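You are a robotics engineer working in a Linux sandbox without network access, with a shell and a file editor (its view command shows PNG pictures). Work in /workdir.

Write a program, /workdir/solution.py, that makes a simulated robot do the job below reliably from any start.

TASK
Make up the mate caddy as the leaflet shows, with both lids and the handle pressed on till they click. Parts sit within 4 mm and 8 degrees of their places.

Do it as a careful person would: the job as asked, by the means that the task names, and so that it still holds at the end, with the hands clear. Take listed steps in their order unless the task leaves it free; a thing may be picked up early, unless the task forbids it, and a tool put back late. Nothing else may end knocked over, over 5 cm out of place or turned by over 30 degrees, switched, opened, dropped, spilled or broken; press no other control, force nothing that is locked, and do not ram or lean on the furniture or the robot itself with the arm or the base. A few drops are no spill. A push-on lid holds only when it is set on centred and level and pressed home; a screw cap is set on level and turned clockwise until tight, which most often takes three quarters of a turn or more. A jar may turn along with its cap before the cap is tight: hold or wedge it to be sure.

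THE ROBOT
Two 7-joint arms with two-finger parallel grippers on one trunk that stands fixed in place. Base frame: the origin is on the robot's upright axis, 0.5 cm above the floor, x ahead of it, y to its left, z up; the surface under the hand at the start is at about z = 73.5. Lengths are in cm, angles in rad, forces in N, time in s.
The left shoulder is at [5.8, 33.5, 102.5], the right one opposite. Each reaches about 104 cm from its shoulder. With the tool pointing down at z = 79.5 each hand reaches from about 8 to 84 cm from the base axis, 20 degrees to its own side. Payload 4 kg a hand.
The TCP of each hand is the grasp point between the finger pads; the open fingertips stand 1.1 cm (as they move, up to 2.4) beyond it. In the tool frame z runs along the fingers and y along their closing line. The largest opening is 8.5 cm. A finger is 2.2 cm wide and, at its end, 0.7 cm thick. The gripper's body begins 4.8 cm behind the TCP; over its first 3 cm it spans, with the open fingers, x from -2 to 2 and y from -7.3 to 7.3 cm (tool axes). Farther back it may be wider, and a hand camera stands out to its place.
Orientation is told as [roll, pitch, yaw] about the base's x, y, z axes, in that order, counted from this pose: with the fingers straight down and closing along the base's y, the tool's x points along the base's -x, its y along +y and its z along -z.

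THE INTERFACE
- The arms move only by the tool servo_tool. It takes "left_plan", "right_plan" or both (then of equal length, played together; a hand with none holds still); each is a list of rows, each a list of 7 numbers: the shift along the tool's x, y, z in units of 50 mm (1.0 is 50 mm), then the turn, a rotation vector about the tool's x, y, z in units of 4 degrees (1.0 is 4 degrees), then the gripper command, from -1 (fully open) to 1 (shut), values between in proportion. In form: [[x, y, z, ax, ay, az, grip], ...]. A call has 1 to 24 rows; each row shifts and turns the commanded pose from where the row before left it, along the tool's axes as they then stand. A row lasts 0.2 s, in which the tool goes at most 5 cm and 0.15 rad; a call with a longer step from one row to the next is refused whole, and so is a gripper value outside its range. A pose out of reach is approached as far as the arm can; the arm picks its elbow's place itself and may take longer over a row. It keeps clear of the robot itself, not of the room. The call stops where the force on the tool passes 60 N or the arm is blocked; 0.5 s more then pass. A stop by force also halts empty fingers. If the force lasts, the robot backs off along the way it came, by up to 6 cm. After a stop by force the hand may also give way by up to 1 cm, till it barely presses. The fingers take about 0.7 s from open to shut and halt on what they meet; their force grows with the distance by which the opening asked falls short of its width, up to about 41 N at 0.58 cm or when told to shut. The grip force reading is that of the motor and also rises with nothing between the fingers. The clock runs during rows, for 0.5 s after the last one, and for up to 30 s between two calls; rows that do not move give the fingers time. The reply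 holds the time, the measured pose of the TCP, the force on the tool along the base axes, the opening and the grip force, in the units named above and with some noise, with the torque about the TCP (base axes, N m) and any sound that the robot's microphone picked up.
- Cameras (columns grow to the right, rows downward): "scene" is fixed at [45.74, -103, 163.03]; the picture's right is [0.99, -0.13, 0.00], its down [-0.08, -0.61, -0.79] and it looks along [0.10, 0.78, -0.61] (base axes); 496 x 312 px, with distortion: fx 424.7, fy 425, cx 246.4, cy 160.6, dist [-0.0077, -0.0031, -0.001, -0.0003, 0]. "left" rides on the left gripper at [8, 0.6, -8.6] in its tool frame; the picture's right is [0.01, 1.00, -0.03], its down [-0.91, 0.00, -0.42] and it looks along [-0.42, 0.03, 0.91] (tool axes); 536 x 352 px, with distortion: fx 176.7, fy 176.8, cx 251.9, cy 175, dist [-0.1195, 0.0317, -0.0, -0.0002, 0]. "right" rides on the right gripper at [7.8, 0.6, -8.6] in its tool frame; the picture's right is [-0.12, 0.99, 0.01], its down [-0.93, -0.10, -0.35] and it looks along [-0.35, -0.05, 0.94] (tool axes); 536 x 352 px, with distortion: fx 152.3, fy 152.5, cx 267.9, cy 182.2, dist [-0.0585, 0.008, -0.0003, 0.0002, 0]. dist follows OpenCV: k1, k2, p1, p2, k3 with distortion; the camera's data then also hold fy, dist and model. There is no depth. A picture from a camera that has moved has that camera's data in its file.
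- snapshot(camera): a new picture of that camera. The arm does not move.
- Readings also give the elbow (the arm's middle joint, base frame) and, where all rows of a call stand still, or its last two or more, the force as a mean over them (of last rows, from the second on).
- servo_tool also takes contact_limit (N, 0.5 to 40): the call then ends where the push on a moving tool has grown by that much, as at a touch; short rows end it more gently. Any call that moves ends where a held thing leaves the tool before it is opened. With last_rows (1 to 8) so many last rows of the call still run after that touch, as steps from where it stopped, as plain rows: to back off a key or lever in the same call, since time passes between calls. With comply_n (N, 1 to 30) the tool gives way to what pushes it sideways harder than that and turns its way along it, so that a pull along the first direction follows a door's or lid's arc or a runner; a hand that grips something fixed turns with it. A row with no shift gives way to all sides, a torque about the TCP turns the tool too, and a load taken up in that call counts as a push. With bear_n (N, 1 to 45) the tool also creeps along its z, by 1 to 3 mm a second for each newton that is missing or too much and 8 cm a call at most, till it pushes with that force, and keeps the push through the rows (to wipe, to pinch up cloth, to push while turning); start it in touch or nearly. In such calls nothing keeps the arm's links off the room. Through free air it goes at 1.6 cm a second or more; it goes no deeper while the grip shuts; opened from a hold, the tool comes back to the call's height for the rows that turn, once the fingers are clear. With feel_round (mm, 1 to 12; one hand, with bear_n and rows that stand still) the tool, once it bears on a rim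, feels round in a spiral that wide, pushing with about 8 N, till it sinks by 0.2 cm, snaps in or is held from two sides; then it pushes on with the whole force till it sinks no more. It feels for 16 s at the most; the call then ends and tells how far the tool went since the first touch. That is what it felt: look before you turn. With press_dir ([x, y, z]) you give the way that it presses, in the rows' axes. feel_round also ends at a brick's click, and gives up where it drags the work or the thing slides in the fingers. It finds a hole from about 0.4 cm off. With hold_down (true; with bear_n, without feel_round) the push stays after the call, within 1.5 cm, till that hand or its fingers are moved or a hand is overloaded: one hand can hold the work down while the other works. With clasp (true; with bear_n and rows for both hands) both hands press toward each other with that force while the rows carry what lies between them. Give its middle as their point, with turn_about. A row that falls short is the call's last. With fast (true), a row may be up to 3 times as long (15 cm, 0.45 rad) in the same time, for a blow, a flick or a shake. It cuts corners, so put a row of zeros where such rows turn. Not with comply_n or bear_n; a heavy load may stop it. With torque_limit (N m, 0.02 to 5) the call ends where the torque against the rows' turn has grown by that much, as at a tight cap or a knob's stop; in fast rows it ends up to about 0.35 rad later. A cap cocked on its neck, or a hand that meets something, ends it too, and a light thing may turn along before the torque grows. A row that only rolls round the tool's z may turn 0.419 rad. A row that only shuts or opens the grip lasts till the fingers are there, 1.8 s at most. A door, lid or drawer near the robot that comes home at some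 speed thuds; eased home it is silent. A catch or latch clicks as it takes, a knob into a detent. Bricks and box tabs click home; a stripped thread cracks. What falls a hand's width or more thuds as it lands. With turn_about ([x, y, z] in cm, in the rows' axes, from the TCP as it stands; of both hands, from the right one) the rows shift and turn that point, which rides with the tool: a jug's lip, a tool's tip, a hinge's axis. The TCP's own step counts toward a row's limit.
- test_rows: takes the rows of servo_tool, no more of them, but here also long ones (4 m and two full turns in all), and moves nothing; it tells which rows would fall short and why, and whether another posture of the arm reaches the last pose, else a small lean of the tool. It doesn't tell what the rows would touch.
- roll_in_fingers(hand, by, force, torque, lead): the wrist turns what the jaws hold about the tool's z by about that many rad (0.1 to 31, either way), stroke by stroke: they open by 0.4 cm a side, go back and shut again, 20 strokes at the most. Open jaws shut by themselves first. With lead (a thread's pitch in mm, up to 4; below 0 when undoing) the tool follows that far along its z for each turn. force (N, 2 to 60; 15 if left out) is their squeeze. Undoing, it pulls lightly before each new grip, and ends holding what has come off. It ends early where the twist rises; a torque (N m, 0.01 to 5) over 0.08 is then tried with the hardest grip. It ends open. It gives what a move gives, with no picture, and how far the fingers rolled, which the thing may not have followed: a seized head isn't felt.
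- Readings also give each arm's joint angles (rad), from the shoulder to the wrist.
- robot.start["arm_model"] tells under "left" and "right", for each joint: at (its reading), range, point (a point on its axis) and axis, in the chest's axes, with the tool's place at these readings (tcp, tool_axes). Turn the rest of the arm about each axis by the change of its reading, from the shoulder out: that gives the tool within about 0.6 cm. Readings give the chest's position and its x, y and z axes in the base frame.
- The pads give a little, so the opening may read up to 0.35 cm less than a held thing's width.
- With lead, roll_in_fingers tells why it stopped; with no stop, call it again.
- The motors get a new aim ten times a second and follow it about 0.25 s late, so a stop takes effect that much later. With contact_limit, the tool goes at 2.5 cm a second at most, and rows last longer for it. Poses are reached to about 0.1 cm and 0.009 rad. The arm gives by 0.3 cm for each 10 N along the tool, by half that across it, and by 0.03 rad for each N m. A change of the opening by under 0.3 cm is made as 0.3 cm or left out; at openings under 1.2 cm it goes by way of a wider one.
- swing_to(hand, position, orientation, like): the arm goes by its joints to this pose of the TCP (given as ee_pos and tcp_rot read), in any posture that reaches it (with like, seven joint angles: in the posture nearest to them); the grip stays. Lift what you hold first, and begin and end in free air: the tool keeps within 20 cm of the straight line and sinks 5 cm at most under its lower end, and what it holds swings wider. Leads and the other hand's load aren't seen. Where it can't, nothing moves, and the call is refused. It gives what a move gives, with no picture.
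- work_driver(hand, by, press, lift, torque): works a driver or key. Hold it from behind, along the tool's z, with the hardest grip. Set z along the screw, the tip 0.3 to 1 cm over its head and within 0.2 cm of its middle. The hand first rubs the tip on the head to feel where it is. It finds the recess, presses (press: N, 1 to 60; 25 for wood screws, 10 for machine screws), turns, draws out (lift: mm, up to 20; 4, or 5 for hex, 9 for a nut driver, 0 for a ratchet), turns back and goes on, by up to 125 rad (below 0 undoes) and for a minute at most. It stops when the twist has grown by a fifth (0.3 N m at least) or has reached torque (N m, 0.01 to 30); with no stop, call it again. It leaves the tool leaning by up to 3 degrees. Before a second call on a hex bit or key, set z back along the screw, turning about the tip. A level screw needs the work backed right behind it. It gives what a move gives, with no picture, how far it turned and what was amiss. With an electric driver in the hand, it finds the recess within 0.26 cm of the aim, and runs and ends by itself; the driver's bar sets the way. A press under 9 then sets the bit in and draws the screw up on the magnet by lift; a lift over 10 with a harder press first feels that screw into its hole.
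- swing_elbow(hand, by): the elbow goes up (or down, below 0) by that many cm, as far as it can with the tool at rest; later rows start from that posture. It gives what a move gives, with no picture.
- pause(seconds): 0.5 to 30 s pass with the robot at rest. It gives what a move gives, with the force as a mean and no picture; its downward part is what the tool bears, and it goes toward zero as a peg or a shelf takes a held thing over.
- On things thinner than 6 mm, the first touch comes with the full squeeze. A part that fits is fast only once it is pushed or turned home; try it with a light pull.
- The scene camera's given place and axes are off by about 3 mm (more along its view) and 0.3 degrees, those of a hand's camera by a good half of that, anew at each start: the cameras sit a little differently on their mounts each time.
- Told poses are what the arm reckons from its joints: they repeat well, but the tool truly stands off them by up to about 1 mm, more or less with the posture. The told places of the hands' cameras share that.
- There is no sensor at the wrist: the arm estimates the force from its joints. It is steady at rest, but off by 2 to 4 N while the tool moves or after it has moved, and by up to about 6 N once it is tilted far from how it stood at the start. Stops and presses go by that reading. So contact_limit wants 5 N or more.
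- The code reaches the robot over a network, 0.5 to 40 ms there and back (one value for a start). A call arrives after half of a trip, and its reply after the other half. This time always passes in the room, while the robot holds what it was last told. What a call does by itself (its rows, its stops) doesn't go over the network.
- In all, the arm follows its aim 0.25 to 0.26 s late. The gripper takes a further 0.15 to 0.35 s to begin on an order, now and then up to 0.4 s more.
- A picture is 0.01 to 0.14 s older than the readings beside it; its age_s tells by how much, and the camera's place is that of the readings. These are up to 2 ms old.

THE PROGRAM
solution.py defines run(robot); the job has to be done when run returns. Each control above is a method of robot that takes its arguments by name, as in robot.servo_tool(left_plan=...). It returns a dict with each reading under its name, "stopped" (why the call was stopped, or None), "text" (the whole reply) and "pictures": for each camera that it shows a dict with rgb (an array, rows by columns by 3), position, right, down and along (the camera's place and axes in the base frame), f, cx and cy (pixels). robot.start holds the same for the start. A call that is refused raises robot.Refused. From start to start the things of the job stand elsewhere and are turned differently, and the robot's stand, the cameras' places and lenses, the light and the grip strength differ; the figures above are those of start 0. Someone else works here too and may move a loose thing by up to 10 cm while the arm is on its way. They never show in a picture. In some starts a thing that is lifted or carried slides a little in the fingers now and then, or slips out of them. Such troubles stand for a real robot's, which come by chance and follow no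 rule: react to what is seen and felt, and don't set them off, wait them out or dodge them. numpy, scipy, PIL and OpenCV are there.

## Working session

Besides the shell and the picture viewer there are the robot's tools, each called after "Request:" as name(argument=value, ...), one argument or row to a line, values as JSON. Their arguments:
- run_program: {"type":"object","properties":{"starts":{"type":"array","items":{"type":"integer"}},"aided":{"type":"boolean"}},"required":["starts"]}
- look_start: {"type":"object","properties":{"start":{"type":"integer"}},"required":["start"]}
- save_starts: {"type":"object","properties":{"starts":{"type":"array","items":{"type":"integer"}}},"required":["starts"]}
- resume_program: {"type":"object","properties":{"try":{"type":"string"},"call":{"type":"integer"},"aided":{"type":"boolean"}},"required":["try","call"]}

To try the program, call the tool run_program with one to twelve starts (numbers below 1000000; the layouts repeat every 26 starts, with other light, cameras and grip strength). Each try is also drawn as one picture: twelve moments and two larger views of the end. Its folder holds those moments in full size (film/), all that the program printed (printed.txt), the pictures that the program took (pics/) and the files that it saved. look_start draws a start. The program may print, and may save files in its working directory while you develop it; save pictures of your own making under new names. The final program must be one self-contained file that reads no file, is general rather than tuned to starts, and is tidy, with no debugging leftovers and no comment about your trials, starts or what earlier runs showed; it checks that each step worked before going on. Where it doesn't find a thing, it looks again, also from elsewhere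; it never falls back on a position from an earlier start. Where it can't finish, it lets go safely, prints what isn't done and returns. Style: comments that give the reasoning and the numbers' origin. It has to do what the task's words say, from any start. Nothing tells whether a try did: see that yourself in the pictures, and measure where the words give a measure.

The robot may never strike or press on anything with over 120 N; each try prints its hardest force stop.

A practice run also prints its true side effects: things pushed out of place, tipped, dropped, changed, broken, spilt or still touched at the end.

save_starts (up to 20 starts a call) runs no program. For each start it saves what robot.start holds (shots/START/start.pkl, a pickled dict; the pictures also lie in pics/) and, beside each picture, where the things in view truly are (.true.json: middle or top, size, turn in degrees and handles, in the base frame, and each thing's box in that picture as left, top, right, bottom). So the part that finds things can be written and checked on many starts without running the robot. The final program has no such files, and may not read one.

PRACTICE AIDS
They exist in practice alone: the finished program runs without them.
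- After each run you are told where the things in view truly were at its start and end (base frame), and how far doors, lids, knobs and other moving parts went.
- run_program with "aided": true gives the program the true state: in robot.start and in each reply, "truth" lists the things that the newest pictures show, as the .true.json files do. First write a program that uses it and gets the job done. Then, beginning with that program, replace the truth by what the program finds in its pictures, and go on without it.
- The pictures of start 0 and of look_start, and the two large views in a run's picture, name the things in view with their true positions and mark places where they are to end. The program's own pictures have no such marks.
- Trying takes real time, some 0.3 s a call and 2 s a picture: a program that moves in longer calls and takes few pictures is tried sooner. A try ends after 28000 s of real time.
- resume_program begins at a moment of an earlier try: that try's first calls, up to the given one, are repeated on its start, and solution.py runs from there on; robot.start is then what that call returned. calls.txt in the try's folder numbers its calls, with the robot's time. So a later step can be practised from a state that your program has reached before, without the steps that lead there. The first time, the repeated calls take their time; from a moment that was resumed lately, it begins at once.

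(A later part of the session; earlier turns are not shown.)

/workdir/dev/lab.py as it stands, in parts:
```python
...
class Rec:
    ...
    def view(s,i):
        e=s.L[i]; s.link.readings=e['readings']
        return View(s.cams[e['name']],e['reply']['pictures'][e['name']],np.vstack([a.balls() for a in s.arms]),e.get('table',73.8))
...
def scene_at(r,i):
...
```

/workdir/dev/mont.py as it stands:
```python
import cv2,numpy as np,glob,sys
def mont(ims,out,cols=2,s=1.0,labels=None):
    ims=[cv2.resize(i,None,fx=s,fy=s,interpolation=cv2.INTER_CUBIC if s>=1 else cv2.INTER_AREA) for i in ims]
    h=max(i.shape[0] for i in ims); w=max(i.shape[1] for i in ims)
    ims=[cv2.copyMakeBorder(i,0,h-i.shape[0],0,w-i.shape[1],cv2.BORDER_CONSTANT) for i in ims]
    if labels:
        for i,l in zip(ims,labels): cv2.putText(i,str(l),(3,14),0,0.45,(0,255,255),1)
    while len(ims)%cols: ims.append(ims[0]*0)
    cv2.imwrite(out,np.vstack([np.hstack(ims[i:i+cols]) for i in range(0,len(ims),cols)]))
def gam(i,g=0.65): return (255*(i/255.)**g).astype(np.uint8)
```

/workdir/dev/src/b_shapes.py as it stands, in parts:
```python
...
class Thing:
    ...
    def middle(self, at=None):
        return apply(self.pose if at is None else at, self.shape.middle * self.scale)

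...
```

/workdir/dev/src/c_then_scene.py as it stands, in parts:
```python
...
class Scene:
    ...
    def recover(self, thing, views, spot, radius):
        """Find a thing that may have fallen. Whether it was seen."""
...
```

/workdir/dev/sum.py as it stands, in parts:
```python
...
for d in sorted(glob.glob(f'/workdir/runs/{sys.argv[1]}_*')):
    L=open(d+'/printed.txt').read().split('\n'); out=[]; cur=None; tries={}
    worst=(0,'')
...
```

```bash
cd /workdir/dev; ls -la ../runs/ | tail -14; df -h /workdir | tail -1; free -m; ls ../runs/026_start57 2>&1; sed -i "s/^    L=open(d+'\/printed.txt')/    if not glob.glob(d+'\/printed.txt'): continue\n&/" sum.py; python sum.py 026 26 | cut -c1-135
```

```text
drwxr-xr-x   4 agent agent 4096 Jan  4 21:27 025_start59
drwxr-xr-x   4 agent agent 4096 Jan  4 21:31 025_start60
drwxr-xr-x   4 agent agent 4096 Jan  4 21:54 026_start57
drwxr-xr-x   4 agent agent 4096 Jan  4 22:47 026_start59
drwxr-xr-x   4 agent agent 4096 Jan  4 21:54 026_start61
drwxr-xr-x   4 agent agent 4096 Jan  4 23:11 026_start62
drwxr-xr-x   4 agent agent 4096 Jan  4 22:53 026_start63
drwxr-xr-x   4 agent agent 4096 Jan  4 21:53 026_start64
drwxr-xr-x   4 agent agent 4096 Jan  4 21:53 026_start65
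drwxr-xr-x   4 agent agent 4096 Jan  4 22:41 026_start66
drwxr-xr-x   4 agent agent 4096 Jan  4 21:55 026_start67
drwxr-xr-x   4 agent agent 4096 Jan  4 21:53 026_start68
drwxr-xr-x   4 agent agent 4096 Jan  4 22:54 026_start69
drwxr-xr-x   4 agent agent 4096 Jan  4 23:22 026_start70
/dev/vda        252G   14G   68G  17% /
               total        used        free      shared  buff/cache   available
Mem:            3984         388        3351          13         494        3595
Swap:              0           0           0
pics
printed.txt
solution.py
### 026_start57 [] {} {}
   MEDDLE {'caddy handle': 0.42, 'well plate': 0.44, 'bombilla': 0.75}
   MEDDLE drop well plate height 7.4 box [-27.56 6.75 8.32]
   well plate: it slipped out of the fingers
    RECOVER [29] well plate: 0.01(1393)/0.43 d 7.53 err [ 0.01 -0. -0.06] lean 6.1/6 dyaw 0.1 cpu 25.7
    RECOVER [33] well plate: 0.40(2726)/0.40 d 0.04 err [ 0.01 -0.02 -0.04] lean 6.2/6 dyaw 0.1 cpu 44.7
    MOVED sugar tin [44.9, -0.8, 76.7] -119.0 0 -> [39.7, -0.6, 76.7] -117.0 0
   sugar tin: it has been moved
   MEDDLE drop bombilla height 7.7 box [16.54 -1.36 16.02]
   bombilla: it slipped out of the fingers
    RECOVER [135] bombilla: UNSEEN 0.00(492)/0.21 d 0.00 err [-0.86 -1.36 9.78] lean 0.3/96 BIGERR cpu 41.0
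### 026_start59 ['END real 3179 cpu 451'] {} {}
   MEDDLE {'sugar tin': 0.49, 'yerba tin lid': 0.7, 'well plate': 0.97}
   MEDDLE drop well plate height 9.7 box [-2.56 -4.37 9.59]
   well plate: it slipped out of the fingers
    RECOVER [28] well plate: 0.02(1501)/0.47 d 9.12 err [-0.04 -0. 0.06] lean 23.7/24 dyaw 0.0 cpu 32.2
    RECOVER [32] well plate: 0.36(2851)/0.45 d 0.12 err [-0.03 0.03 0. ] lean 23.6/24 dyaw -0.1 cpu 116.9
   MEDDLE drop sugar tin height 3.8 box [ -0.64 -11.2 7.4 ]
   sugar tin: it slipped out of the fingers
    RECOVER [72] sugar tin: 0.01(560)/0.37 d 16.39 err [-0.03 0.07 -0.05] lean 90.5/90 cpu 13.1
    RECOVER [76] sugar tin: 0.34(1088)/0.34 d 0.03 err [-0.05 0.09 -0.05] lean 90.7/90 cpu 23.9
    insp [90] sugar tin: 0.25(198)/0.32 d 0.62 err [-0.06 0.38 0.12] lean 4.1/0 BIGERR cpu 0.2
   MEDDLE drop yerba tin lid height 11.4 box [-4.27 8.31 12.02]
   yerba tin lid: it slipped out of the fingers
    RECOVER [102] yerba tin lid: 0.00(506)/0.29 d 14.97 err [-0.05 0. -0.02] lean 138.9/140 cpu 102.1
    RECOVER [106] yerba tin lid: 0.27(1428)/0.28 d 0.06 err [-0.02 0.04 -0.02] lean 139.3/140 cpu 31.7
   == set_down yerba tin lid
    MOVED yerba tin lid [47.9, -3.0, 76.9] -30.0 41 -> [47.1, -2.1, 75.9] -33.0 0
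    RECOVER [122] yerba tin lid: 0.05(692)/0.55 d 2.42 err [-0.08 -0.07 -0.12] lean 2.1/0 cpu 2.8
    RECOVER [126] yerba tin lid: 0.49(1376)/0.49 d 0.09 err [-0.04 -0.09 -0.06] lean 1.7/0 cpu 5.4
   yerba tin lid: the arm didn't get there
    RECOVER [130] yerba tin lid: 0.51(637)/0.51 d 0.07 err [-0.08 -0.14 -0.07] lean 1.8/0 cpu 3.2
   yerba tin lid: the arm didn't get there
    RECOVER [134] yerba tin lid: 0.51(659)/0.51 d 0.04 err [-0.08 -0.16 -0.09] lean 1.5/0 cpu 3.3
   yerba tin lid: the arm didn't get there
    RECOVER [138] yerba tin lid: 0.55(645)/0.56 d 0.05 err [-0.1 -0.13 -0.08] lean 1.7/0 cpu 3.2
   yerba tin lid: the arm didn't get there
    RECOVER [142] yerba tin lid: 0.52(642)/0.53 d 0.02 err [-0.09 -0.15 -0.07] lean 1.6/0 cpu 2.8
   ... 28
### 026_start61 [] {} {}
   MEDDLE {'sugar tin': 0.37, 'caddy handle': 0.84, 'sugar tin lid': 0.62}
   MEDDLE drop sugar tin height 2.1 box [ 3.62 -25.58 6. ]
   sugar tin: it slipped out of the fingers
    RECOVER [66] sugar tin: 0.03(428)/0.36 d 4.53 err [ 0.02 0.08 -0.14] lean 1.5/0 cpu 6.9
    RECOVER [70] sugar tin: 0.37(1032)/0.38 d 0.02 err [ 0.02 0.09 -0.14] lean 1.6/0 cpu 5.1
   MEDDLE drop sugar tin lid height 2.1 box [-6.77 11.41 3.43]
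   sugar tin lid: it slipped out of the fingers
    RECOVER [110] sugar tin lid: 0.01(706)/0.48 d 4.55 err [-0.04 0.07 0.14] lean 1.1/0 cpu 9.4
    RECOVER [114] sugar tin lid: 0.48(1187)/0.48 d 0.03 err [-0.02 0.07 0.13] lean 1.2/0 cpu 16.2
### 026_start62 ['END real 4514 cpu 534'] {'sugar tin': 2, 'sugar tin lid': 48} {}
   MEDDLE {'sugar tin': 0.42, 'well plate': 0.55, 'yerba tin': 0.58}
   MEDDLE drop well plate height 9.4 box [-10.19 -18.99 9.9 ]
   well plate: it slipped out of the fingers
    RECOVER [29] well plate: 0.00(1152)/0.43 d 9.50 err [-0.03 0.04 0. ] lean 25.9/26 dyaw 0.2 cpu 23.4
    RECOVER [33] well plate: 0.42(2154)/0.44 d 0.06 err [-0.05 0.05 -0.01] lean 26.0/26 dyaw 0.1 cpu 41.5
   MEDDLE drop yerba tin height 5.3 box [ -3.04 -11.46 9.18]
   yerba tin: it slipped out of the fingers
    RECOVER [59] yerba tin: 0.02(412)/0.47 d 15.79 err [ 0.2 -0.03 -0.12] lean 87.0/90 cpu 4.7
    RECOVER [63] yerba tin: 0.37(743)/0.39 d 0.26 err [ 0.01 -0.03 -0.07] lean 88.2/90 cpu 14.0
   == set_down yerba tin
    #236 486.4 servo_t l n=24 … stopped in row 5 (left hand): the held thing left the tool; the commanded pose is now the measured one
   yerba tin: it slipped out of the fingers
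    RECOVER [75] yerba tin: 0.01(321)/0.42 d 6.65 err [ 0.18 -0.1 -0.07] lean 87.2/90 cpu 4.9
    RECOVER [79] yerba tin: 0.39(679)/0.41 d 0.21 err [ 0.02 -0.05 -0.03] lean 88.3/90 cpu 6.7
   == set_down yerba tin
    RECOVER [95] yerba tin: 0.48(484)/0.50 d 0.52 err [-0.06 0. 0.11] lean 89.5/90 cpu 2.4
    track [107] mate caddy box: 0.23(275)/0.23 d 0.21 err [ 0.3 -0.03 -0.19] lean 0.0/0 dyaw 0.6 BIGERR cpu 0.8
    MOVED sugar tin [49.5, 43.8, 77.6] -36.0 0 -> [53.2, 40.6, 77.6] -36.0 0
   sugar tin: it has been moved
   MEDDLE drop sugar tin height 2.0 box [ 3.11 -23.81 5.84]
   sugar tin: it slipped out of the fingers
    RECOVER [127] sugar tin: 0.02(396)/0.30 d 6.82 err [0.18 2.41 0.19] lean 86.4/90 BIGERR cpu 10.8
    RECOVER [131] sugar tin: 0.19(743)/0.20 d 0.10 err [0.23 2.42 0.16] lean 86.6/90 BIGERR cpu 109.3
    track [133] sugar tin: 0.13(136)/0.15 d 0.33 err [0.33 2.23 0.22] lean 85.9/90 BIGERR cpu 0.3
    track [135] sugar tin: 0.15(148)/0.17 d 0.36 err [0.24 1.9 0.3 ] lean 85.5/90 BIGERR cpu 0.3
    track [137] sugar tin: UNSEEN 0.02(112)/0.12 d 0.00 err [0.24 1.9 0.3 ] lean 85.5/90 BIGERR cpu 0.3
   ... 54
### 026_start63 ['The caddy is made up.', 'END real 3382 cpu 408'] {'bombilla': 2} {}
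   MEDDLE {'well plate': 0.73, 'sugar tin lid': 0.74, 'sugar tin': 0.73}
   MEDDLE drop well plate height 11.4 box [ -6.25 -12.43 11.84]
   well plate: it slipped out of the fingers
    RECOVER [29] well plate: -0.00(1108)/0.45 d 11.05 err [-0.06 -0.12 -0. ] lean 0.4/0 dyaw 0.3 cpu 23.5
    RECOVER [33] well plate: 0.42(2062)/0.42 d 0.06 err [-0.03 -0.1 -0.02] lean 0.2/0 dyaw 0.3 cpu 43.2
    MOVED mate gourd [72.9, 15.0, 77.8] 12.0 0 -> [76.3, 19.6, 77.8] 18.0 0
   MEDDLE drop sugar tin height 5.4 box [ 3.73 -11.59 9.16]
   sugar tin: it slipped out of the fingers
    RECOVER [73] sugar tin: 0.00(408)/0.40 d 22.28 err [-0.03 -0.06 0.03] lean 90.0/90 cpu 11.0
    RECOVER [77] sugar tin: 0.41(687)/0.42 d 0.06 err [-0.04 -0.03 -0. ] lean 90.3/90 cpu 12.2
   == set_down sugar tin
   sugar tin: the arm didn't get there
   == set_down sugar tin
    RECOVER [93] sugar tin: 0.31(391)/0.32 d 0.16 err [ 0.1 -0.12 -0.1 ] lean 0.8/0 cpu 6.0
   MEDDLE drop sugar tin lid height 7.3 box [13.27 -9.94 8.69]
   sugar tin lid: it slipped out of the fingers
    RECOVER [133] sugar tin lid: -0.00(677)/0.55 d 9.23 err [ 0.03 -0.01 0.12] lean 0.9/0 cpu 11.7
    RECOVER [137] sugar tin lid: 0.42(1410)/0.42 d 0.03 err [ 0.02 -0.01 0.1 ] lean 1.0/0 cpu 18.1
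   RESULT bombilla False seen [-0.16 0.37 0.01] 2.4 true [-0.16 0.33 -0.07] 3
   bombilla: it doesn't sit as it should
    RECOVER [187] bombilla: 0.39(459)/0.40 d 0.17 err [ 0.1 -0.02 0.07] lean 2.8/3 cpu 21.4
### 026_start64 [] {} {}
   MEDDLE {'sugar tin lid': 0.73, 'yerba tin lid': 0.32, 'yerba tin': 0.46}
   MEDDLE drop yerba tin height 2.0 box [-1.5 11.14 5.78]
   yerba tin: it slipped out of the fingers
    RECOVER [43] yerba tin: 0.02(521)/0.36 d 4.68 err [ 0.11 0.05 -0.08] lean 1.8/0 cpu 9.7
    RECOVER [47] yerba tin: 0.33(1029)/0.36 d 0.06 err [ 0.08 0.05 -0.03] lean 1.8/0 cpu 15.8
    load [71] sugar tin: 0.31(172)/0.32 d 0.14 err [ 0. -0.07 0.35] lean 0.9/1 BIGERR cpu 0.4
   MEDDLE drop yerba tin lid height 2.0 box [ -7.44 -14.23 3.37]
   yerba tin lid: it slipped out of the fingers
    RECOVER [87] yerba tin lid: 0.07(650)/0.48 d 3.33 err [-0.01 0.01 -0.04] lean 1.9/0 cpu 3.1
    RECOVER [91] yerba tin lid: 0.44(1362)/0.44 d 0.05 err [-0.01 0.03 0. ] lean 1.4/0 cpu 7.6
   MEDDLE drop sugar tin lid height 8.0 box [-0.22 -9.6 9.58]
    #378 669.2 servo_t r n=3 … heard: thud
   sugar tin lid: it slipped out of the fingers
    RECOVER [117] sugar tin lid: 0.00(660)/0.63 d 9.87 err [-0.02 0.03 0.02] lean 0.7/0 cpu 9.8
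    RECOVER [121] sugar tin lid: 0.57(1332)/0.57 d 0.02 err [-0.02 0.03 0.03] lean 0.4/0 cpu 17.0
    #517 899.3 servo_t r n=24 … stopped in row 18 (right hand): the held thing left the tool; the commanded pose is now the measured on
   bombilla: it slipped out of the fingers
### 026_start65 [] {} {}
   MEDDLE {'mate gourd': 0.73, 'bombilla': 0.99, 'yerba tin': 0.91}
   == set_down well plate
   MEDDLE drop yerba tin height 8.4 box [-7.36 -4.48 12.47]
   yerba tin: it slipped out of the fingers
    RECOVER [55] yerba tin: 0.01(574)/0.27 d 9.46 err [ 0.04 -0.02 0.04] lean 55.8/55 cpu 14.7
    RECOVER [59] yerba tin: 0.26(1014)/0.27 d 0.06 err [ 0. -0.01 0.03] lean 55.9/55 cpu 27.2
   MEDDLE drop mate gourd height 2.7 box [ 6.33 11.41 6.54]
   mate gourd: it slipped out of the fingers
    RECOVER [127] mate gourd: 0.02(470)/0.40 d 16.81 err [-0.1 0.06 0.09] lean 93.1/95 cpu 5.3
    RECOVER [131] mate gourd: 0.43(731)/0.43 d 0.11 err [-0.08 0.08 0.08] lean 94.3/95 cpu 9.5
   mate gourd: no hand can get at it
    RECOVER [135] mate gourd: 0.44(380)/0.45 d 0.04 err [-0.06 0.09 0.06] lean 94.4/95 cpu 4.8
   mate gourd: no hand can get at it
    RECOVER [139] mate gourd: 0.44(411)/0.45 d 0.02 err [-0.07 0.08 0.07] lean 94.3/95 cpu 5.4
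   mate gourd: no hand can get at it
    RECOVER [143] mate gourd: 0.44(429)/0.46 d 0.08 err [-0.05 0.07 0.09] lean 94.5/95 cpu 5.4
   mate gourd: no hand can get at it
    RECOVER [147] mate gourd: 0.44(381)/0.45 d 0.05 err [-0.07 0.08 0.07] lean 94.5/95 cpu 5.5
### 026_start66 ['END real 2770 cpu 371'] {} {}
   MEDDLE {'mate gourd': 0.96, 'sugar tin': 0.6, 'well plate': 0.38}
   MEDDLE drop well plate height 7.4 box [24.43 1.97 8.36]
   well plate: it slipped out of the fingers
    RECOVER [29] well plate: 0.02(1444)/0.46 d 7.66 err [-0.07 -0.04 -0.02] lean 13.2/13 dyaw -0.1 cpu 27.4
    RECOVER [33] well plate: 0.42(2911)/0.43 d 0.02 err [-0.06 -0.03 -0.01] lean 13.2/13 dyaw -0.0 cpu 51.4
   MEDDLE drop sugar tin height 2.0 box [-7.6 24.28 5.96]
   MEDDLE drop mate gourd height 8.2 box [ 8.73 3.69 12.66]
   mate gourd: it slipped out of the fingers
    RECOVER [115] mate gourd: UNSEEN 0.01(606)/0.13 d 0.00 err [-0.1 0.92 6.18] lean 0.2/45 BIGERR cpu 13.3
    RECOVER [124] mate gourd: UNSEEN 0.01(1000)/0.14 d 0.00 err [-0.1 0.92 6.18] lean 0.2/45 BIGERR cpu 109.3
    RECOVER [133] mate gourd: UNSEEN 0.01(878)/0.10 d 0.00 err [-0.1 0.92 6.18] lean 0.2/45 BIGERR cpu 29.5
    RECOVER [140] mate gourd: UNSEEN 0.01(879)/0.13 d 0.00 err [-0.1 0.92 6.18] lean 0.2/45 BIGERR cpu 20.5
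   Stopped: the mate gourd can't be found
   Not done: mate gourd, bombilla, caddy handle
### 026_start67 [] {} {}
   MEDDLE {'caddy handle': 0.77, 'yerba tin': 0.74, 'sugar tin lid': 0.56}
   MEDDLE drop yerba tin height 8.8 box [-15.82 -6.3 12.21]
   yerba tin: it slipped out of the fingers
    RECOVER [43] yerba tin: 0.00(563)/0.55 d 23.68 err [ 0.04 -0.03 0.05] lean 89.2/90 cpu 5.2
    RECOVER [47] yerba tin: 0.56(975)/0.57 d 0.08 err [ 0.04 -0.03 0. ] lean 89.6/90 cpu 4.3
   MEDDLE drop sugar tin lid height 2.1 box [ -2.39 -15.52 3.31]
   sugar tin lid: it slipped out of the fingers
    RECOVER [101] sugar tin lid: 0.00(542)/0.53 d 2.79 err [0.08 0.01 0.07] lean 0.1/0 cpu 7.0
    RECOVER [105] sugar tin lid: 0.46(1304)/0.46 d 0.02 err [ 0.07 -0. 0.05] lean 0.1/0 cpu 12.3
   MEDDLE drop caddy handle height 6.4 box [ 7.54 8.15 14.55]
    MOVED leaflet [94.0, -14.8, 88.5] -91.0 0 -> [95.2, -14.8, 88.5] -92.0 0
   caddy handle: it slipped out of the fingers
### 026_start68 [] {} {}
   MEDDLE {'sugar tin lid': 0.83, 'caddy handle': 0.94, 'yerba tin lid': 0.54}
   MEDDLE drop yerba tin lid height 2.1 box [ 4.98 -15.99 3.64]
   yerba tin lid: it slipped out of the fingers
    RECOVER [71] yerba tin lid: 0.05(632)/0.50 d 2.53 err [-0.05 0.08 0.05] lean 2.8/0 cpu 3.0
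    RECOVER [75] yerba tin lid: 0.46(1364)/0.46 d 0.08 err [-0. 0.1 0.07] lean 1.7/0 cpu 5.1
    track [89] mate caddy box: 0.25(779)/0.31 d 0.78 err [ 0.1 0.42 -0.6 ] lean 0.0/0 dyaw 0.1 BIGERR cpu 2.1
   RESULT yerba tin lid False seen [0.02 0.29 0.65] 0.0 true [-0.1 0.09 -0.02] 0
   MEDDLE drop sugar tin lid height 8.8 box [ 1.85 7.36 11.03]
   sugar tin lid: it slipped out of the fingers
    RECOVER [105] sugar tin lid: 0.00(497)/0.57 d 13.02 err [-0.1 0.08 0.09] lean 0.1/0 cpu 9.8
    RECOVER [109] sugar tin lid: 0.49(1182)/0.49 d 0.03 err [-0.09 0.08 0.11] lean 0.2/0 cpu 16.4
   MEDDLE drop caddy handle height 8.0 box [ 5.13 4.53 17.21]
   caddy handle: it slipped out of the fingers
### 026_start69 ['END real 3534 cpu 569'] {} {}
   MEDDLE {'sugar tin': 0.69, 'mate gourd': 0.47, 'yerba tin': 0.71}
   MEDDLE drop yerba tin height 1.9 box [-11.73 -10.86 5.8 ]
   yerba tin: it slipped out of the fingers
    RECOVER [43] yerba tin: 0.04(545)/0.47 d 4.48 err [ 0.03 -0.01 0.02] lean 0.8/0 cpu 5.3
    RECOVER [47] yerba tin: 0.47(1116)/0.50 d 0.04 err [0.04 0. 0.03] lean 0.7/0 cpu 9.5
   MEDDLE drop sugar tin height 7.6 box [ 0.37 -8.95 11.73]
    #234 417.6 servo_t r n=1 … heard: thud
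   sugar tin: it slipped out of the fingers
    RECOVER [73] sugar tin: UNSEEN 0.00(563)/0.12 d 0.00 err [32.23 -2.36 78.84] lean 0.6/90 BIGERR cpu 14.9
    RECOVER [82] sugar tin: UNSEEN 0.00(977)/0.13 d 0.00 at [52.03 -8.46 85.94] lean 0.6 cpu 26.9
    RECOVER [91] sugar tin: 0.01(869)/0.19 d 59.55 at [ 20.09 -58.04 77.74] lean 7.7 cpu 25.4
    RECOVER [95] sugar tin: UNSEEN 0.09(794)/0.14 d 0.00 err [ 0.29 -51.94 70.64] lean 7.7/90 BIGERR cpu 32.7
    RECOVER [102] sugar tin: 0.00(768)/0.20 d 48.08 at [ 23.39 -42.46 76.8 ] lean 80.4 cpu 20.9
    RECOVER [106] sugar tin: 0.12(709)/0.24 d 60.28 at [61.46 3.57 75.56] lean 97.5 cpu 117.5
    RECOVER [110] sugar tin: 0.15(851)/0.16 d 0.13 at [61.58 3.58 75.59] lean 97.2 cpu 48.6
   sugar tin: no hand can get at it
    RECOVER [114] sugar tin: 0.08(301)/0.20 d 2.10 at [61.71 3.75 74.13] lean 87.6 cpu 14.0
    RECOVER [118] sugar tin: 0.09(631)/0.21 d 2.12 at [61.46 3.47 75.51] lean 98.5 cpu 25.6
    RECOVER [122] sugar tin: UNSEEN 0.12(801)/0.11 d 0.00 at [61.46 3.47 75.51] lean 98.5 cpu 35.5
    RECOVER [131] sugar tin: 0.07(624)/0.45 d 10.06 at [61.76 -2.44 73.03] lean 92.7 cpu 15.2
    RECOVER [135] sugar tin: 0.31(268)/0.42 d 0.25 at [61.78 -2.29 72.87] lean 92.2 cpu 22.5
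   sugar tin: no hand can get at it
    RECOVER [139] sugar tin: 0.27(106)/0.36 d 0.55 at [61.71 -1.79 72.84] lean 92.1 cpu 14.0
   sugar tin: no hand can get at it
    RECOVER [143] sugar tin: 0.36(143)/0.44 d 0.12 at [61.74 -1.73 72.79] lean 92.4 cpu 13.6
   sugar tin: no hand can get at it
   ... 31
### 026_start70 ['END real 5217 cpu 1191'] {} {}
   MEDDLE {'well plate': 0.96, 'bombilla': 0.95, 'caddy handle': 0.38}
   == set_down well plate
   MEDDLE drop well plate height 7.8 box [-1.44 1.68 7.71]
   well plate: it slipped out of the fingers
    RECOVER [50] well plate: 0.02(1501)/0.46 d 3.76 err [-0.01 -0.01 0.04] lean 0.9/0 dyaw -0.0 cpu 61.5
    RECOVER [54] well plate: 0.33(3039)/0.45 d 0.10 err [-0.01 -0.03 0.02] lean 0.2/0 dyaw 0.0 cpu 100.5
   MEDDLE drop bombilla height 8.3 box [ 7.95 -8.42 15.56]
    #479 975.3 servo_t r n=3 … heard: thud
   bombilla: it slipped out of the fingers
    RECOVER [150] bombilla: 0.00(661)/0.23 d 19.85 err [ 0.04 -0.01 -0.03] lean 59.4/60 cpu 43.7
    RECOVER [154] bombilla: 0.18(1074)/0.24 d 0.96 err [ 0.06 -0.11 0.56] lean 62.0/60 BIGERR cpu 71.6
    RECOVER [158] bombilla: 0.13(1634)/0.30 d 47.48 err [17.11 29.63 -4.16] lean 86.9/60 BIGERR cpu 99.0
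    RECOVER [162] bombilla: 0.00(2072)/0.24 d 0.52 err [16.93 29.43 -4.25] lean 89.3/60 BIGERR cpu 125.3
   bombilla: no hand can get at it
    RECOVER [166] bombilla: 0.00(654)/0.20 d 47.17 err [ 0.61 0.81 -0.79] lean 71.6/60 BIGERR cpu 41.2
    RECOVER [170] bombilla: 0.11(717)/0.23 d 3.13 err [0.1 0.02 0.01] lean 60.7/60 cpu 66.8
    RECOVER [174] bombilla: 0.21(1382)/0.21 d 0.06 err [0.08 0.03 0.02] lean 60.4/60 cpu 88.4
   MEDDLE drop caddy handle height 4.2 box [ -3.66 -24.73 12.45]
   caddy handle: it slipped out of the fingers
    RECOVER [204] caddy handle: 0.01(1097)/0.32 d 39.03 err [-0.1 -0.02 0.02] lean 87.3/87 dyaw -0.4 cpu 43.7
    RECOVER [208] caddy handle: 0.32(2106)/0.32 d 0.04 err [-0.1 -0.03 0.02] lean 87.3/87 dyaw -0.3 cpu 73.1
   == set_down caddy handle
   caddy handle: the arm didn't get there
   == set_down caddy handle
   == set_down caddy handle
   REFUSED swing_to it found no way there; nothing moved
   ... 42
```

```bash
cd /workdir/runs; grep -n -B12 "the arm didn't get there" 026_start59/printed.txt | grep -v "side \[" | head -16 | cut -c1-330; echo; grep -n -B8 "the arm didn't get there" 026_start63/printed.txt | head -9 | cut -c1-330; echo; grep -n -B9 "the arm didn't get there" 026_start70/printed.txt | head -10 | cut -c1-330; grep -h "PLAN" 026_start70/printed.txt | tail -6;  grep -h "PLAN sugar tin [lr][ei][fg]" 026_start63/printed.txt
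```

```text
458-   #444 886.3 swing_t l n=0 [42.23, 33.61, 101.49] F [0.4, 0.7, -0.6] w 8.52 q [-0.1, 0.2, -0.1, 1.8, 0.0, 1.2, 1.2] 
459-   #445 889.3 servo_t l n=10 [55.89, 13.38, 86.79] F [-0.7, 0.4, 1.3] w 8.52 q [-0.1, 1.1, -0.2, 1.0, -0.6, 1.7, 1.2] 
460-   #446 890.1 servo_t l n=1 [55.87, 13.35, 86.8] F [-1.2, 1.1, 1.5] w 8.52 q [-0.1, 1.1, -0.2, 1.0, -0.6, 1.7, 1.2] 
461-      RECOVER [126] yerba tin lid: 0.49(1376)/0.49 d 0.09 err [-0.04 -0.09 -0.06] lean 1.7/0 cpu 5.4
462-PLAN yerba tin lid right [0.0, -0.17] lean 8 10 cost 0.34 final True  cpu 0.2
463-== take yerba tin lid
464-   #449 898.4 servo_t r n=3 [5.93, 2.99, 99.6] F [2.0, 1.4, -0.4] w 3.4 q [1.5, 0.2, -0.2, 1.8, 0.1, 1.1, 1.3] right hand out of reach, approached as far as the arm can: row 1 (row 1: the arm would meet the robot's body; short by 0.6 cm and 0.017 rad)
465-   #450 899.7 servo_t r n=3 [5.93, 2.99, 99.6] F [1.9, 1.3, -0.4] w 3.4 q [1.5, 0.2, -0.2, 1.8, 0.1, 1.1, 1.3] 
466-   #451 900.6 servo_t r n=3 [5.93, 3.0, 99.6] F [2.0, 1.2, -0.4] w 3.4 q [1.5, 0.2, -0.2, 1.8, 0.1, 1.1, 1.3] right hand out of reach, approached as far as the arm can: row 1 (row 1: the arm would meet the robot's body; short by 0.6 cm and 0.017 rad)
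467-   #452 901.9 servo_t r n=3 [5.94, 3.0, 99.6] F [1.8, 1.4, -0.5] w 3.4 q [1.5, 0.2, -0.2, 1.8, 0.1, 1.1, 1.3] 
468-   #453 902.9 servo_t r n=3 [5.93, 3.0, 99.6] F [1.9, 1.4, -0.4] w 3.4 q [1.5, 0.2, -0.2, 1.8, 0.1, 1.1, 1.3] right hand out of reach, approached as far as the arm can: row 1 (row 1: the arm would meet the robot's body; short by 0.6 cm and 0.017 rad)
469-   #454 904.2 servo_t r n=3 [5.94, 3.0, 99.6] F [1.9, 1.3, -0.5] w 3.4 q [1.5, 0.2, -0.2, 1.8, 0.1, 1.1, 1.3] 
470:yerba tin lid: the arm didn't get there
--
509-   #494 961.7 servo_t r n=3 [5.86, 3.0, 99.72] F [1.0, 1.7, 0.5] w 8.52 q [1.5, 0.2, -0.2, 1.8, 0.1, 1.1, 1.3] 
510-   #495 964.1 servo_t l n=8 [39.38, -0.16, 95.33] F [-0.8, -0.5, 1.1] w 8.52 q [1.0, 0.3, 0.0, 2.0, 0.6, 0.5, 2.2] 

308-   #296 616.6 servo_t l n=24 [47.75, -8.06, 82.61] F [1.2, -0.6, -0.2] w 5.18 q [1.7, 1.0, 0.8, 1.7, 0.3, 0.5, -1.9] 
309-   #297 619.5 servo_t l n=12 [41.39, -17.91, 82.63] F [1.8, 1.3, 0.4] w 5.18 q [1.7, 1.4, 0.7, 0.9, 0.4, 1.4, -2.0] left hand out of reach, approached as far as the arm can: row 10 (row 10: the arm would meet the other arm; short by 0.8 cm and 0.035 rad)
310-   #298 620.6 servo_t l n=3 [41.34, -17.9, 82.64] F [1.8, 1.2, 0.5] w 5.18 q [1.7, 1.4, 0.7, 0.9, 0.4, 1.4, -2.0] 
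311-   #299 622.6 swing_e l n=0 [41.35, -17.91, 82.64] F [0.7, 0.2, 1.0] w 5.18 q [1.5, 1.3, 0.1, 0.9, 0.9, 1.5, -2.3] left hand out of reach, approached as far as the arm can: row 1
312-   #300 624.3 servo_t l n=5 [41.27, -17.98, 83.35] F [1.2, 0.9, 0.0] w 5.18 q [1.5, 1.3, 0.1, 0.9, 0.9, 1.6, -2.3] left hand out of reach, approached as far as the arm can: row 5 (row 5: the arm would meet the other arm; short by 0.8 cm and 0.0 rad)
313-   #301 625.4 servo_t l n=3 [41.27, -17.98, 83.32] F [1.2, 0.9, -0.1] w 5.18 q [1.5, 1.3, 0.1, 0.9, 0.9, 1.6, -2.3] 
314-   #302 627.0 servo_t l n=4 [41.27, -17.98, 83.33] F [1.1, 0.9, 0.0] w 5.18 q [1.5, 1.3, 0.1, 0.9, 0.9, 1.6, -2.3] left hand out of reach, approached as far as the arm can: row 4 (row 4: the arm would meet the other arm; short by 0.9 cm and 0.0 rad)
315-   #303 628.0 servo_t l n=3 [41.27, -17.98, 83.33] F [1.2, 0.9, -0.1] w 5.18 q [1.5, 1.3, 0.1, 0.9, 0.9, 1.6, -2.3] 
316:sugar tin: the arm didn't get there

813-   #794 1841.4 servo_t l n=3 [61.65, -0.2, 100.98] F [-0.6, -2.0, -1.0] w 1.89 q [0.2, 0.7, -0.4, 1.1, -0.1, 1.1, -0.6] 
814-   #795 1842.5 servo_t r n=15 [43.11, 18.53, 94.96] F [-0.6, -3.6, -0.4] w 2.92 q [1.5, 1.2, 0.2, 1.0, 1.1, 1.6, -0.7] right hand out of reach, approached as far as the arm can: row 1 (row 1: the arm would meet the other arm; short by 2.9 cm and 0.087 rad)
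815-   #796 1843.8 servo_t r n=3 [43.11, 18.53, 94.96] F [-0.6, -3.6, -0.3] w 2.92 q [1.5, 1.2, 0.2, 1.0, 1.1, 1.6, -0.7] 
816-   #797 1844.8 servo_t r n=15 [43.11, 18.53, 94.96] F [-0.6, -3.5, -0.3] w 2.92 q [1.5, 1.2, 0.2, 1.0, 1.1, 1.6, -0.7] right hand out of reach, approached as far as the arm can: row 1 (row 1: the arm would meet the other arm; short by 2.9 cm and 0.087 rad)
817-   #798 1846.1 servo_t r n=3 [43.11, 18.53, 94.97] F [-0.6, -3.5, -0.2] w 2.92 q [1.5, 1.2, 0.2, 1.0, 1.1, 1.6, -0.7] 
818-   #799 1847.0 servo_t r n=15 [43.11, 18.53, 94.96] F [-0.6, -3.5, -0.3] w 2.92 q [1.5, 1.2, 0.2, 1.0, 1.1, 1.6, -0.7] right hand out of reach, approached as far as the arm can: row 1 (row 1: the arm would meet the other arm; short by 2.9 cm and 0.087 rad)
819-   #800 1848.3 servo_t r n=3 [43.11, 18.53, 94.97] F [-0.6, -3.5, -0.3] w 2.92 q [1.5, 1.2, 0.2, 1.0, 1.1, 1.6, -0.7] 
820-   #801 1849.4 servo_t l n=7 [61.65, -0.2, 100.98] F [-0.6, -2.0, -1.1] w 1.89 q [0.2, 0.7, -0.4, 1.1, -0.1, 1.1, -0.6] left hand out of reach, approached as far as the arm can: row 2 (row 2: the arm would meet the other arm; short by 1.1 cm and 0.035 rad)
821-   #802 1851.0 servo_t l n=3 [61.65, -0.2, 100.98] F [-0.7, -2.0, -1.0] w 1.89 q [0.2, 0.7, -0.4, 1.1, -0.1, 1.1, -0.6] 
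822:caddy handle: the arm didn't get there
PLAN caddy handle right [0.0, -0.44] lean 25 25 cost 1.08 final True  cpu 0.0
PLAN caddy handle right ['bar', 3.14, 0.35] lean 19 90 cost 13.71 final False to [54.   18.   74.26] 0 cpu 3.1
PLAN caddy handle left [0.0, 0.44] lean 25 25 cost 0.88 final True  cpu 0.0
PLAN caddy handle left [0.17, 0.44] lean 27 27 cost 1.2 final True  cpu 0.0
PLAN caddy handle right [0.17, -0.44] lean 27 27 cost 1.55 final True  cpu 0.0
PLAN caddy handle left [0.0, 0.61] lean 35 35 cost 2.04 final True  cpu 0.0
PLAN sugar tin right [0.0, 0.17] lean 10 10 cost 0.35 final True  cpu 0.1
PLAN sugar tin left [1.0, 5.79, 0.35, 3.14] lean 36 70 cost 5.7 final False to [ 42.   -18.    73.86] 0 cpu 2.9
PLAN sugar tin left [0.0, 0.17] lean 9 10 cost 0.34 final True  cpu 0.2
```

```bash
cd /workdir/dev; python sum.py 026 60 | sed -n '/start62/,/start63/p' | tail -n +27 | cut -c1-140 | head -30; cat v6.py | head -20
```

```text
    track [137] sugar tin: UNSEEN 0.02(112)/0.12 d 0.00 err [0.24 1.9 0.3 ] lean 85.5/90 BIGERR cpu 0.3
   sugar tin lid: it won't go in
   == set_down sugar tin lid
    RECOVER [199] sugar tin lid: 0.56(458)/0.57 d 0.16 err [ 0.06 -0.02 -0.05] lean 0.0/0 cpu 7.6
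    insp [216] sugar tin: UNSEEN 0.08(68)/0.16 d 0.00 err [ 0.07 -0.09 0.32] lean 0.0/180 cpu 0.1
    insp [221] sugar tin: 0.24(139)/0.26 d 0.03 err [ 0.1 -0.07 0.34] lean 0.0/180 BIGERR cpu 0.2
    insp [223] sugar tin: 0.13(67)/0.17 d 0.03 err [ 0.09 -0.1 0.33] lean 0.0/180 BIGERR cpu 0.2
    insp [225] sugar tin: 0.14(68)/0.15 d 0.02 err [ 0.1 -0.11 0.33] lean 0.0/180 BIGERR cpu 0.1
    insp [227] sugar tin: 0.14(62)/0.13 d 0.03 err [ 0.13 -0.09 0.33] lean 0.0/180 BIGERR cpu 0.1
   sugar tin lid: it won't go in
   == set_down sugar tin lid
    RECOVER [235] sugar tin lid: 0.56(631)/0.56 d 0.10 err [0.01 0.02 0.14] lean 0.1/0 cpu 3.7
   sugar tin lid: it won't go in
   == set_down sugar tin lid
    RECOVER [269] sugar tin lid: 0.54(631)/0.54 d 0.09 err [0.06 0.05 0.11] lean 0.3/0 cpu 3.2
   sugar tin lid: it won't go in
   == set_down sugar tin lid
    RECOVER [303] sugar tin lid: 0.53(631)/0.55 d 0.09 err [-0.02 -0.01 0.01] lean 0.1/0 cpu 3.6
    insp [327] sugar tin: UNSEEN 0.07(43)/0.09 d 0.00 err [-0. -0.29 -0.17] lean 0.0/180 cpu 0.1
   sugar tin lid: it won't go in
   == set_down sugar tin lid
    RECOVER [339] sugar tin lid: 0.56(630)/0.56 d 0.12 err [ 0.04 -0.03 0.14] lean 0.3/0 cpu 2.9
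    insp [367] sugar tin: 0.36(139)/0.38 d 0.02 err [ 0.07 -0.04 0.35] lean 0.0/180 BIGERR cpu 0.2
    insp [369] sugar tin: 0.37(138)/0.39 d 0.03 err [ 0.06 -0.08 0.36] lean 0.0/180 BIGERR cpu 0.2
   sugar tin lid: it won't go in
   == set_down sugar tin lid
    RECOVER [377] sugar tin lid: 0.55(630)/0.55 d 0.10 err [0.03 0.04 0.14] lean 0.3/0 cpu 3.2
   Stopped: gave up on the sugar tin lid
   Not done: sugar tin lid, mate gourd, bombilla, caddy handle
### 026_start63 ['The caddy is made up.', 'END real 3382 cpu 408'] {'bombilla': 2} {}
from lab import *
# usage: size tint (run:name:idx,idx..)...   crops + tint map
ims=[]; sz=int(sys.argv[1]); cols=1280//sz; tint=eval(sys.argv[2])
for a in sys.argv[3:]:
  d,n,I=a.split(':'); r=Rec(d); A=[];B=[]
  for i in eval('['+I+']'):
    v=r.view(i); c=np.array(r.L[max(i,9)]['T'][n]['centre']); sh=SH[n]
    p,ok=v.project(c[None]); p=p[0]
    if not ok[0]: continue
    k=sz/(1.8*length(sh.high-sh.low)*v.focal[0]/apply(v.back,c)[2])
    M=np.array([[k,0,sz/2-k*p[0]],[0,k,sz/2-k*p[1]]]); im=cv2.warpAffine(np.asarray(r.L[i]['reply']['pictures'][r.L[i]['name']]['rgb'],np.uint8)[:,:,::-1].copy(),M,(sz,sz),flags=cv2.INTER_CUBIC)
    cv2.putText(im,f'{d[9:]}:{i}',(3,12),0,.4,(255,255,0)); A.append(im)
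    B.append(cv2.cvtColor((cv2.warpAffine(v.tints[tint],M,(sz,sz))*255).astype(np.uint8),cv2.COLOR_GRAY2BGR))
  for X in A,B: ims+=(X+[A[0]*0]*cols)[:cols]
cv2.imwrite('/tmp/a.png',np.vstack([np.hstack(ims[k:k+cols]) for k in range(0,len(ims),cols)]))
```

```bash
cd /workdir/dev; python v6.py 210 WHITE "026_start62:sugar tin:124,125,126,127,128,129" "026_start62:sugar tin:130,132,134,136,138,140" && cp /tmp/a.png /tmp/b.png; python v6.py 210 DARK "026_start66:mate gourd:112,113,114,115,118,119" "026_start70:bombilla:147,148,149,150,151,152"; grep -n "sugar tin" ../runs/026_start62/printed.txt | sed -n '/\[127\]/,/\[160\]/p' | grep -v "side \[" | cut -c1-150 | head -20
```

```text
432:      RECOVER [127] sugar tin: 0.02(396)/0.30 d 6.82 err [0.18 2.41 0.19] lean 86.4/90 BIGERR cpu 10.8
444:      RECOVER [131] sugar tin: 0.19(743)/0.20 d 0.10 err [0.23 2.42 0.16] lean 86.6/90 BIGERR cpu 109.3
445:PLAN sugar tin left [1.0, 5.74, 0.7, 3.14] lean 37 50 cost 3.7 final True  cpu 0.4
446:== take sugar tin
451:      track [133] sugar tin: 0.13(136)/0.15 d 0.33 err [0.33 2.23 0.22] lean 85.9/90 BIGERR cpu 0.3
456:      track [135] sugar tin: 0.15(148)/0.17 d 0.36 err [0.24 1.9  0.3 ] lean 85.5/90 BIGERR cpu 0.3
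461:      track [137] sugar tin: UNSEEN 0.02(112)/0.12 d 0.00 err [0.24 1.9  0.3 ] lean 85.5/90 BIGERR cpu 0.3
466:      load [139] sugar tin: 0.00(110)/0.20 d 1.81 err [-0.03  0.14  0.14] lean 91.0/90 cpu 0.3
467:== insert sugar tin
472:      load [141] sugar tin: 0.21(113)/0.23 d 0.12 err [-0.07 -0.12  0.12] lean 0.6/179 cpu 0.3
478:      load [143] sugar tin: 0.22(112)/0.24 d 0.10 err [-0.02 -0.13  0.09] lean 0.5/179 cpu 0.3
491:      load [145] sugar tin: 0.23(110)/0.25 d 0.04 err [ 0.05 -0.17  0.04] lean 0.5/180 cpu 0.3
505:      insp [147] sugar tin: 0.34(125)/0.33 d 0.11 err [-0.01 -0.12  0.  ] lean 0.0/180 cpu 0.2
506:RESULT sugar tin True seen [0.02 0.1  0.  ] 0.0 true [ 0.02  0.04 -0.09] 180
561:PLAN sugar tin lid right [0.0, 0.0] lean 0 0 cost 0.22 final True  cpu 0.2
562:== take sugar tin lid
566:      track [163] sugar tin lid: 0.48(342)/0.48 d 0.11 err [ 0.01  0.03 -0.02] lean 0.0/0 cpu 0.2
570:      track [165] sugar tin lid: 0.47(342)/0.47 d 0.03 err [ 0.02  0.   -0.01] lean 0.0/0 cpu 0.2
575:      track [167] sugar tin lid: 0.27(252)/0.27 d 0.02 err [ 0.03  0.02 -0.01] lean 0.0/0 cpu 0.3
580:      load [169] sugar tin lid: 0.46(220)/0.46 d 0.05 err [ 0.01 -0.01  0.04] lean 0.2/0 cpu 0.3
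```

View /tmp/b.png

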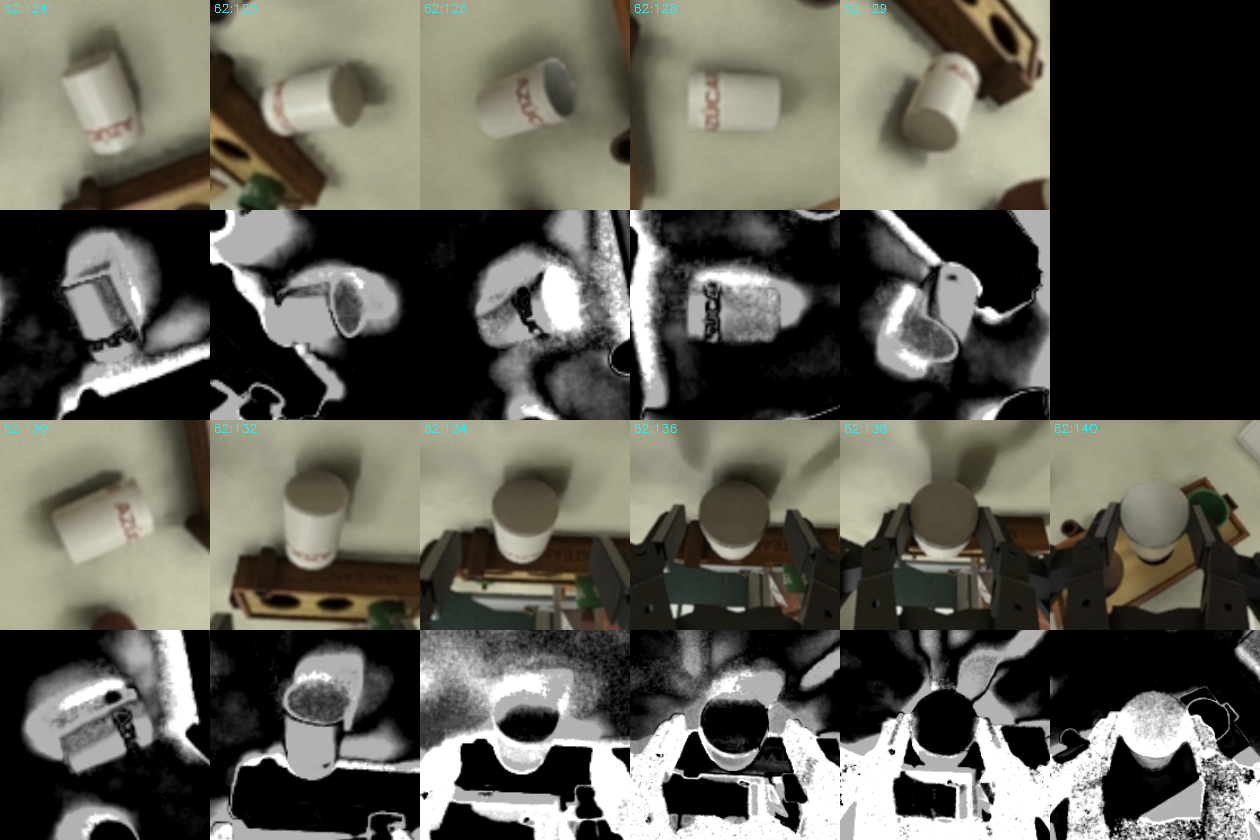

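View /tmp/a.png

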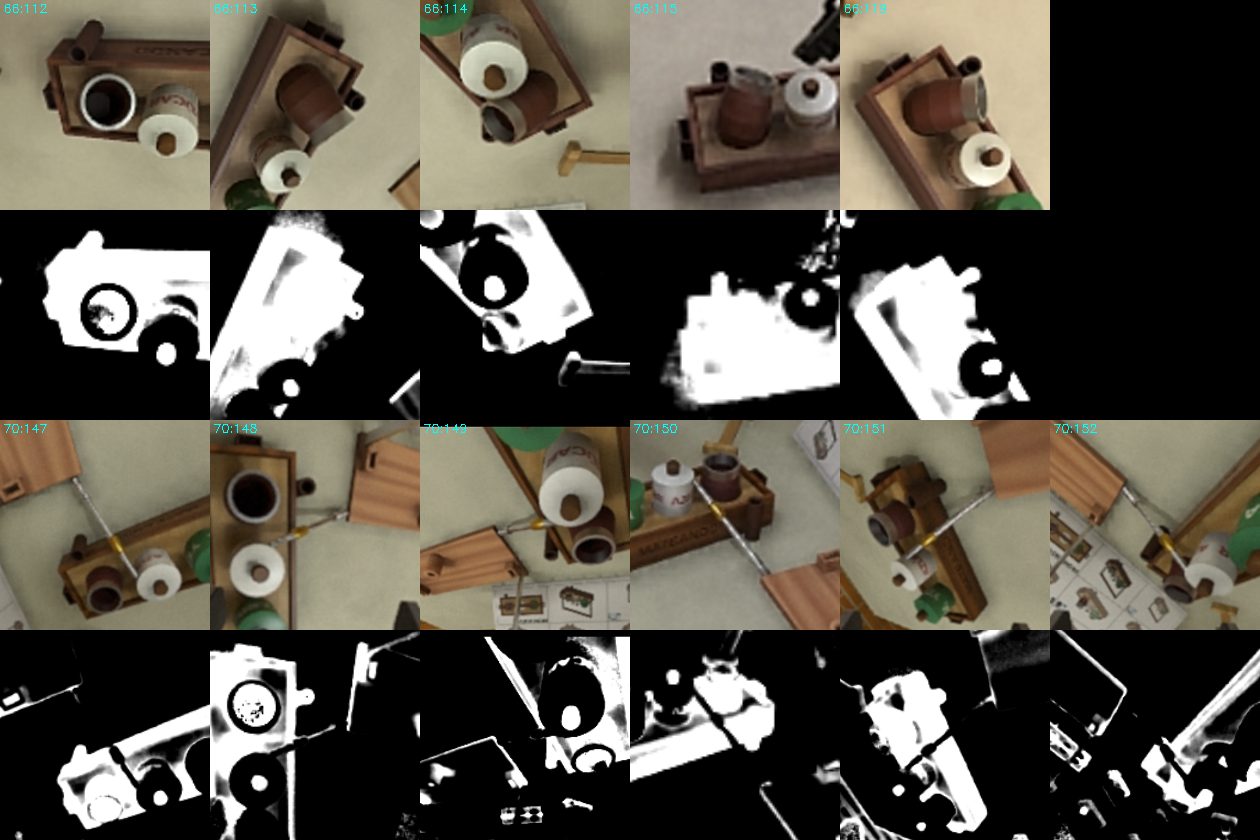

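```bash
cd /workdir/dev; cat > t27.py <<'EOF'
from lab import *
import cProfile,pstats
d,n,i=sys.argv[1],sys.argv[2],int(sys.argv[3])
r=Rec(d); S=scene_at(r,i); V=[r.view(j) for j in range(i-3,i+1)]; t=S.things[n]
p=cProfile.Profile(); p.enable(); S.recover(t,V,t.middle(),30); p.disable()
pstats.Stats(p).sort_stats('cumtime').print_stats(22)
EOF
export OMP_NUM_THREADS=1 OPENBLAS_NUM_THREADS=1; (python t27.py 026_start59 "well plate" 28 | grep -E "src/|seconds" | sed 's/.workdir.dev.src.//' > /tmp/p1 & python t27.py 026_start70 bombilla 150 | grep -E "src/|seconds" | sed 's/.workdir.dev.src.//' > /tmp/p2; wait); cat /tmp/p1 /tmp/p2
```

```text
         7406076 function calls (7383916 primitive calls) in 27.139 seconds
        1    0.000    0.000   27.139   27.139 c_then_scene.py:330(recover)
        1    0.003    0.003   25.924   25.924 c_then_scene.py:275(seek)
      201    0.016    0.000   25.039    0.125 c_then_scene.py:152(sight)
        1    0.003    0.003   24.581   24.581 c_then_scene.py:201(choose)
      203    0.001    0.000   23.309    0.115 c_then_scene.py:148(fit)
      416    0.004    0.000   23.247    0.056 c_then_scene.py:150(<genexpr>)
      213    0.392    0.002   23.243    0.109 c_see.py:224(fit)
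     3360    0.239    0.000   13.027    0.004 c_see.py:98(sees)
    33180    1.379    0.000   11.724    0.000 b_shapes.py:132(hides)
     1752    0.062    0.000   11.598    0.007 c_see.py:105(visible)
     6724    1.337    0.000    8.782    0.001 c_see.py:133(__init__)
    40464    0.149    0.000    8.007    0.000 b_shapes.py:119(distance)
    43416    0.828    0.000    5.766    0.000 b_shapes.py:19(distance)
    20172    2.058    0.000    5.353    0.000 c_see.py:145(<genexpr>)
    20980    0.029    0.000    3.380    0.000 c_see.py:10(sample)
   166911    0.135    0.000    2.793    0.000 a_geom.py:71(length)
         20499189 function calls (20450361 primitive calls) in 47.828 seconds
        1    0.001    0.001   47.828   47.828 c_then_scene.py:330(recover)
        2    0.010    0.005   47.023   23.512 c_then_scene.py:275(seek)
        2    0.009    0.005   38.164   19.082 c_then_scene.py:201(choose)
      456    0.059    0.000   36.275    0.080 c_then_scene.py:152(sight)
      456    0.003    0.000   28.732    0.063 c_then_scene.py:148(fit)
      926    0.007    0.000   28.588    0.031 c_then_scene.py:150(<genexpr>)
      470    0.706    0.002   28.581    0.061 c_see.py:224(fit)
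    10820    0.507    0.000   19.560    0.002 c_see.py:98(sees)
    95008    2.940    0.000   16.201    0.000 b_shapes.py:132(hides)
     3804    0.115    0.000   13.672    0.004 c_see.py:105(visible)
   117458    0.384    0.000   11.773    0.000 b_shapes.py:119(distance)
    14736    1.968    0.000   10.287    0.001 c_see.py:133(__init__)
       52    0.402    0.008    8.769    0.169 c_then_scene.py:62(propose)
   131037    1.170    0.000    6.221    0.000 b_shapes.py:19(distance)
    22450    0.379    0.000    5.402    0.000 b_shapes.py:243(distance)
   488932    0.379    0.000    5.098    0.000 a_geom.py:71(length)
    44208    1.878    0.000    4.806    0.000 c_see.py:145(<genexpr>)
      905    0.034    0.000    4.742    0.005 c_then_scene.py:185(overlaps)
```

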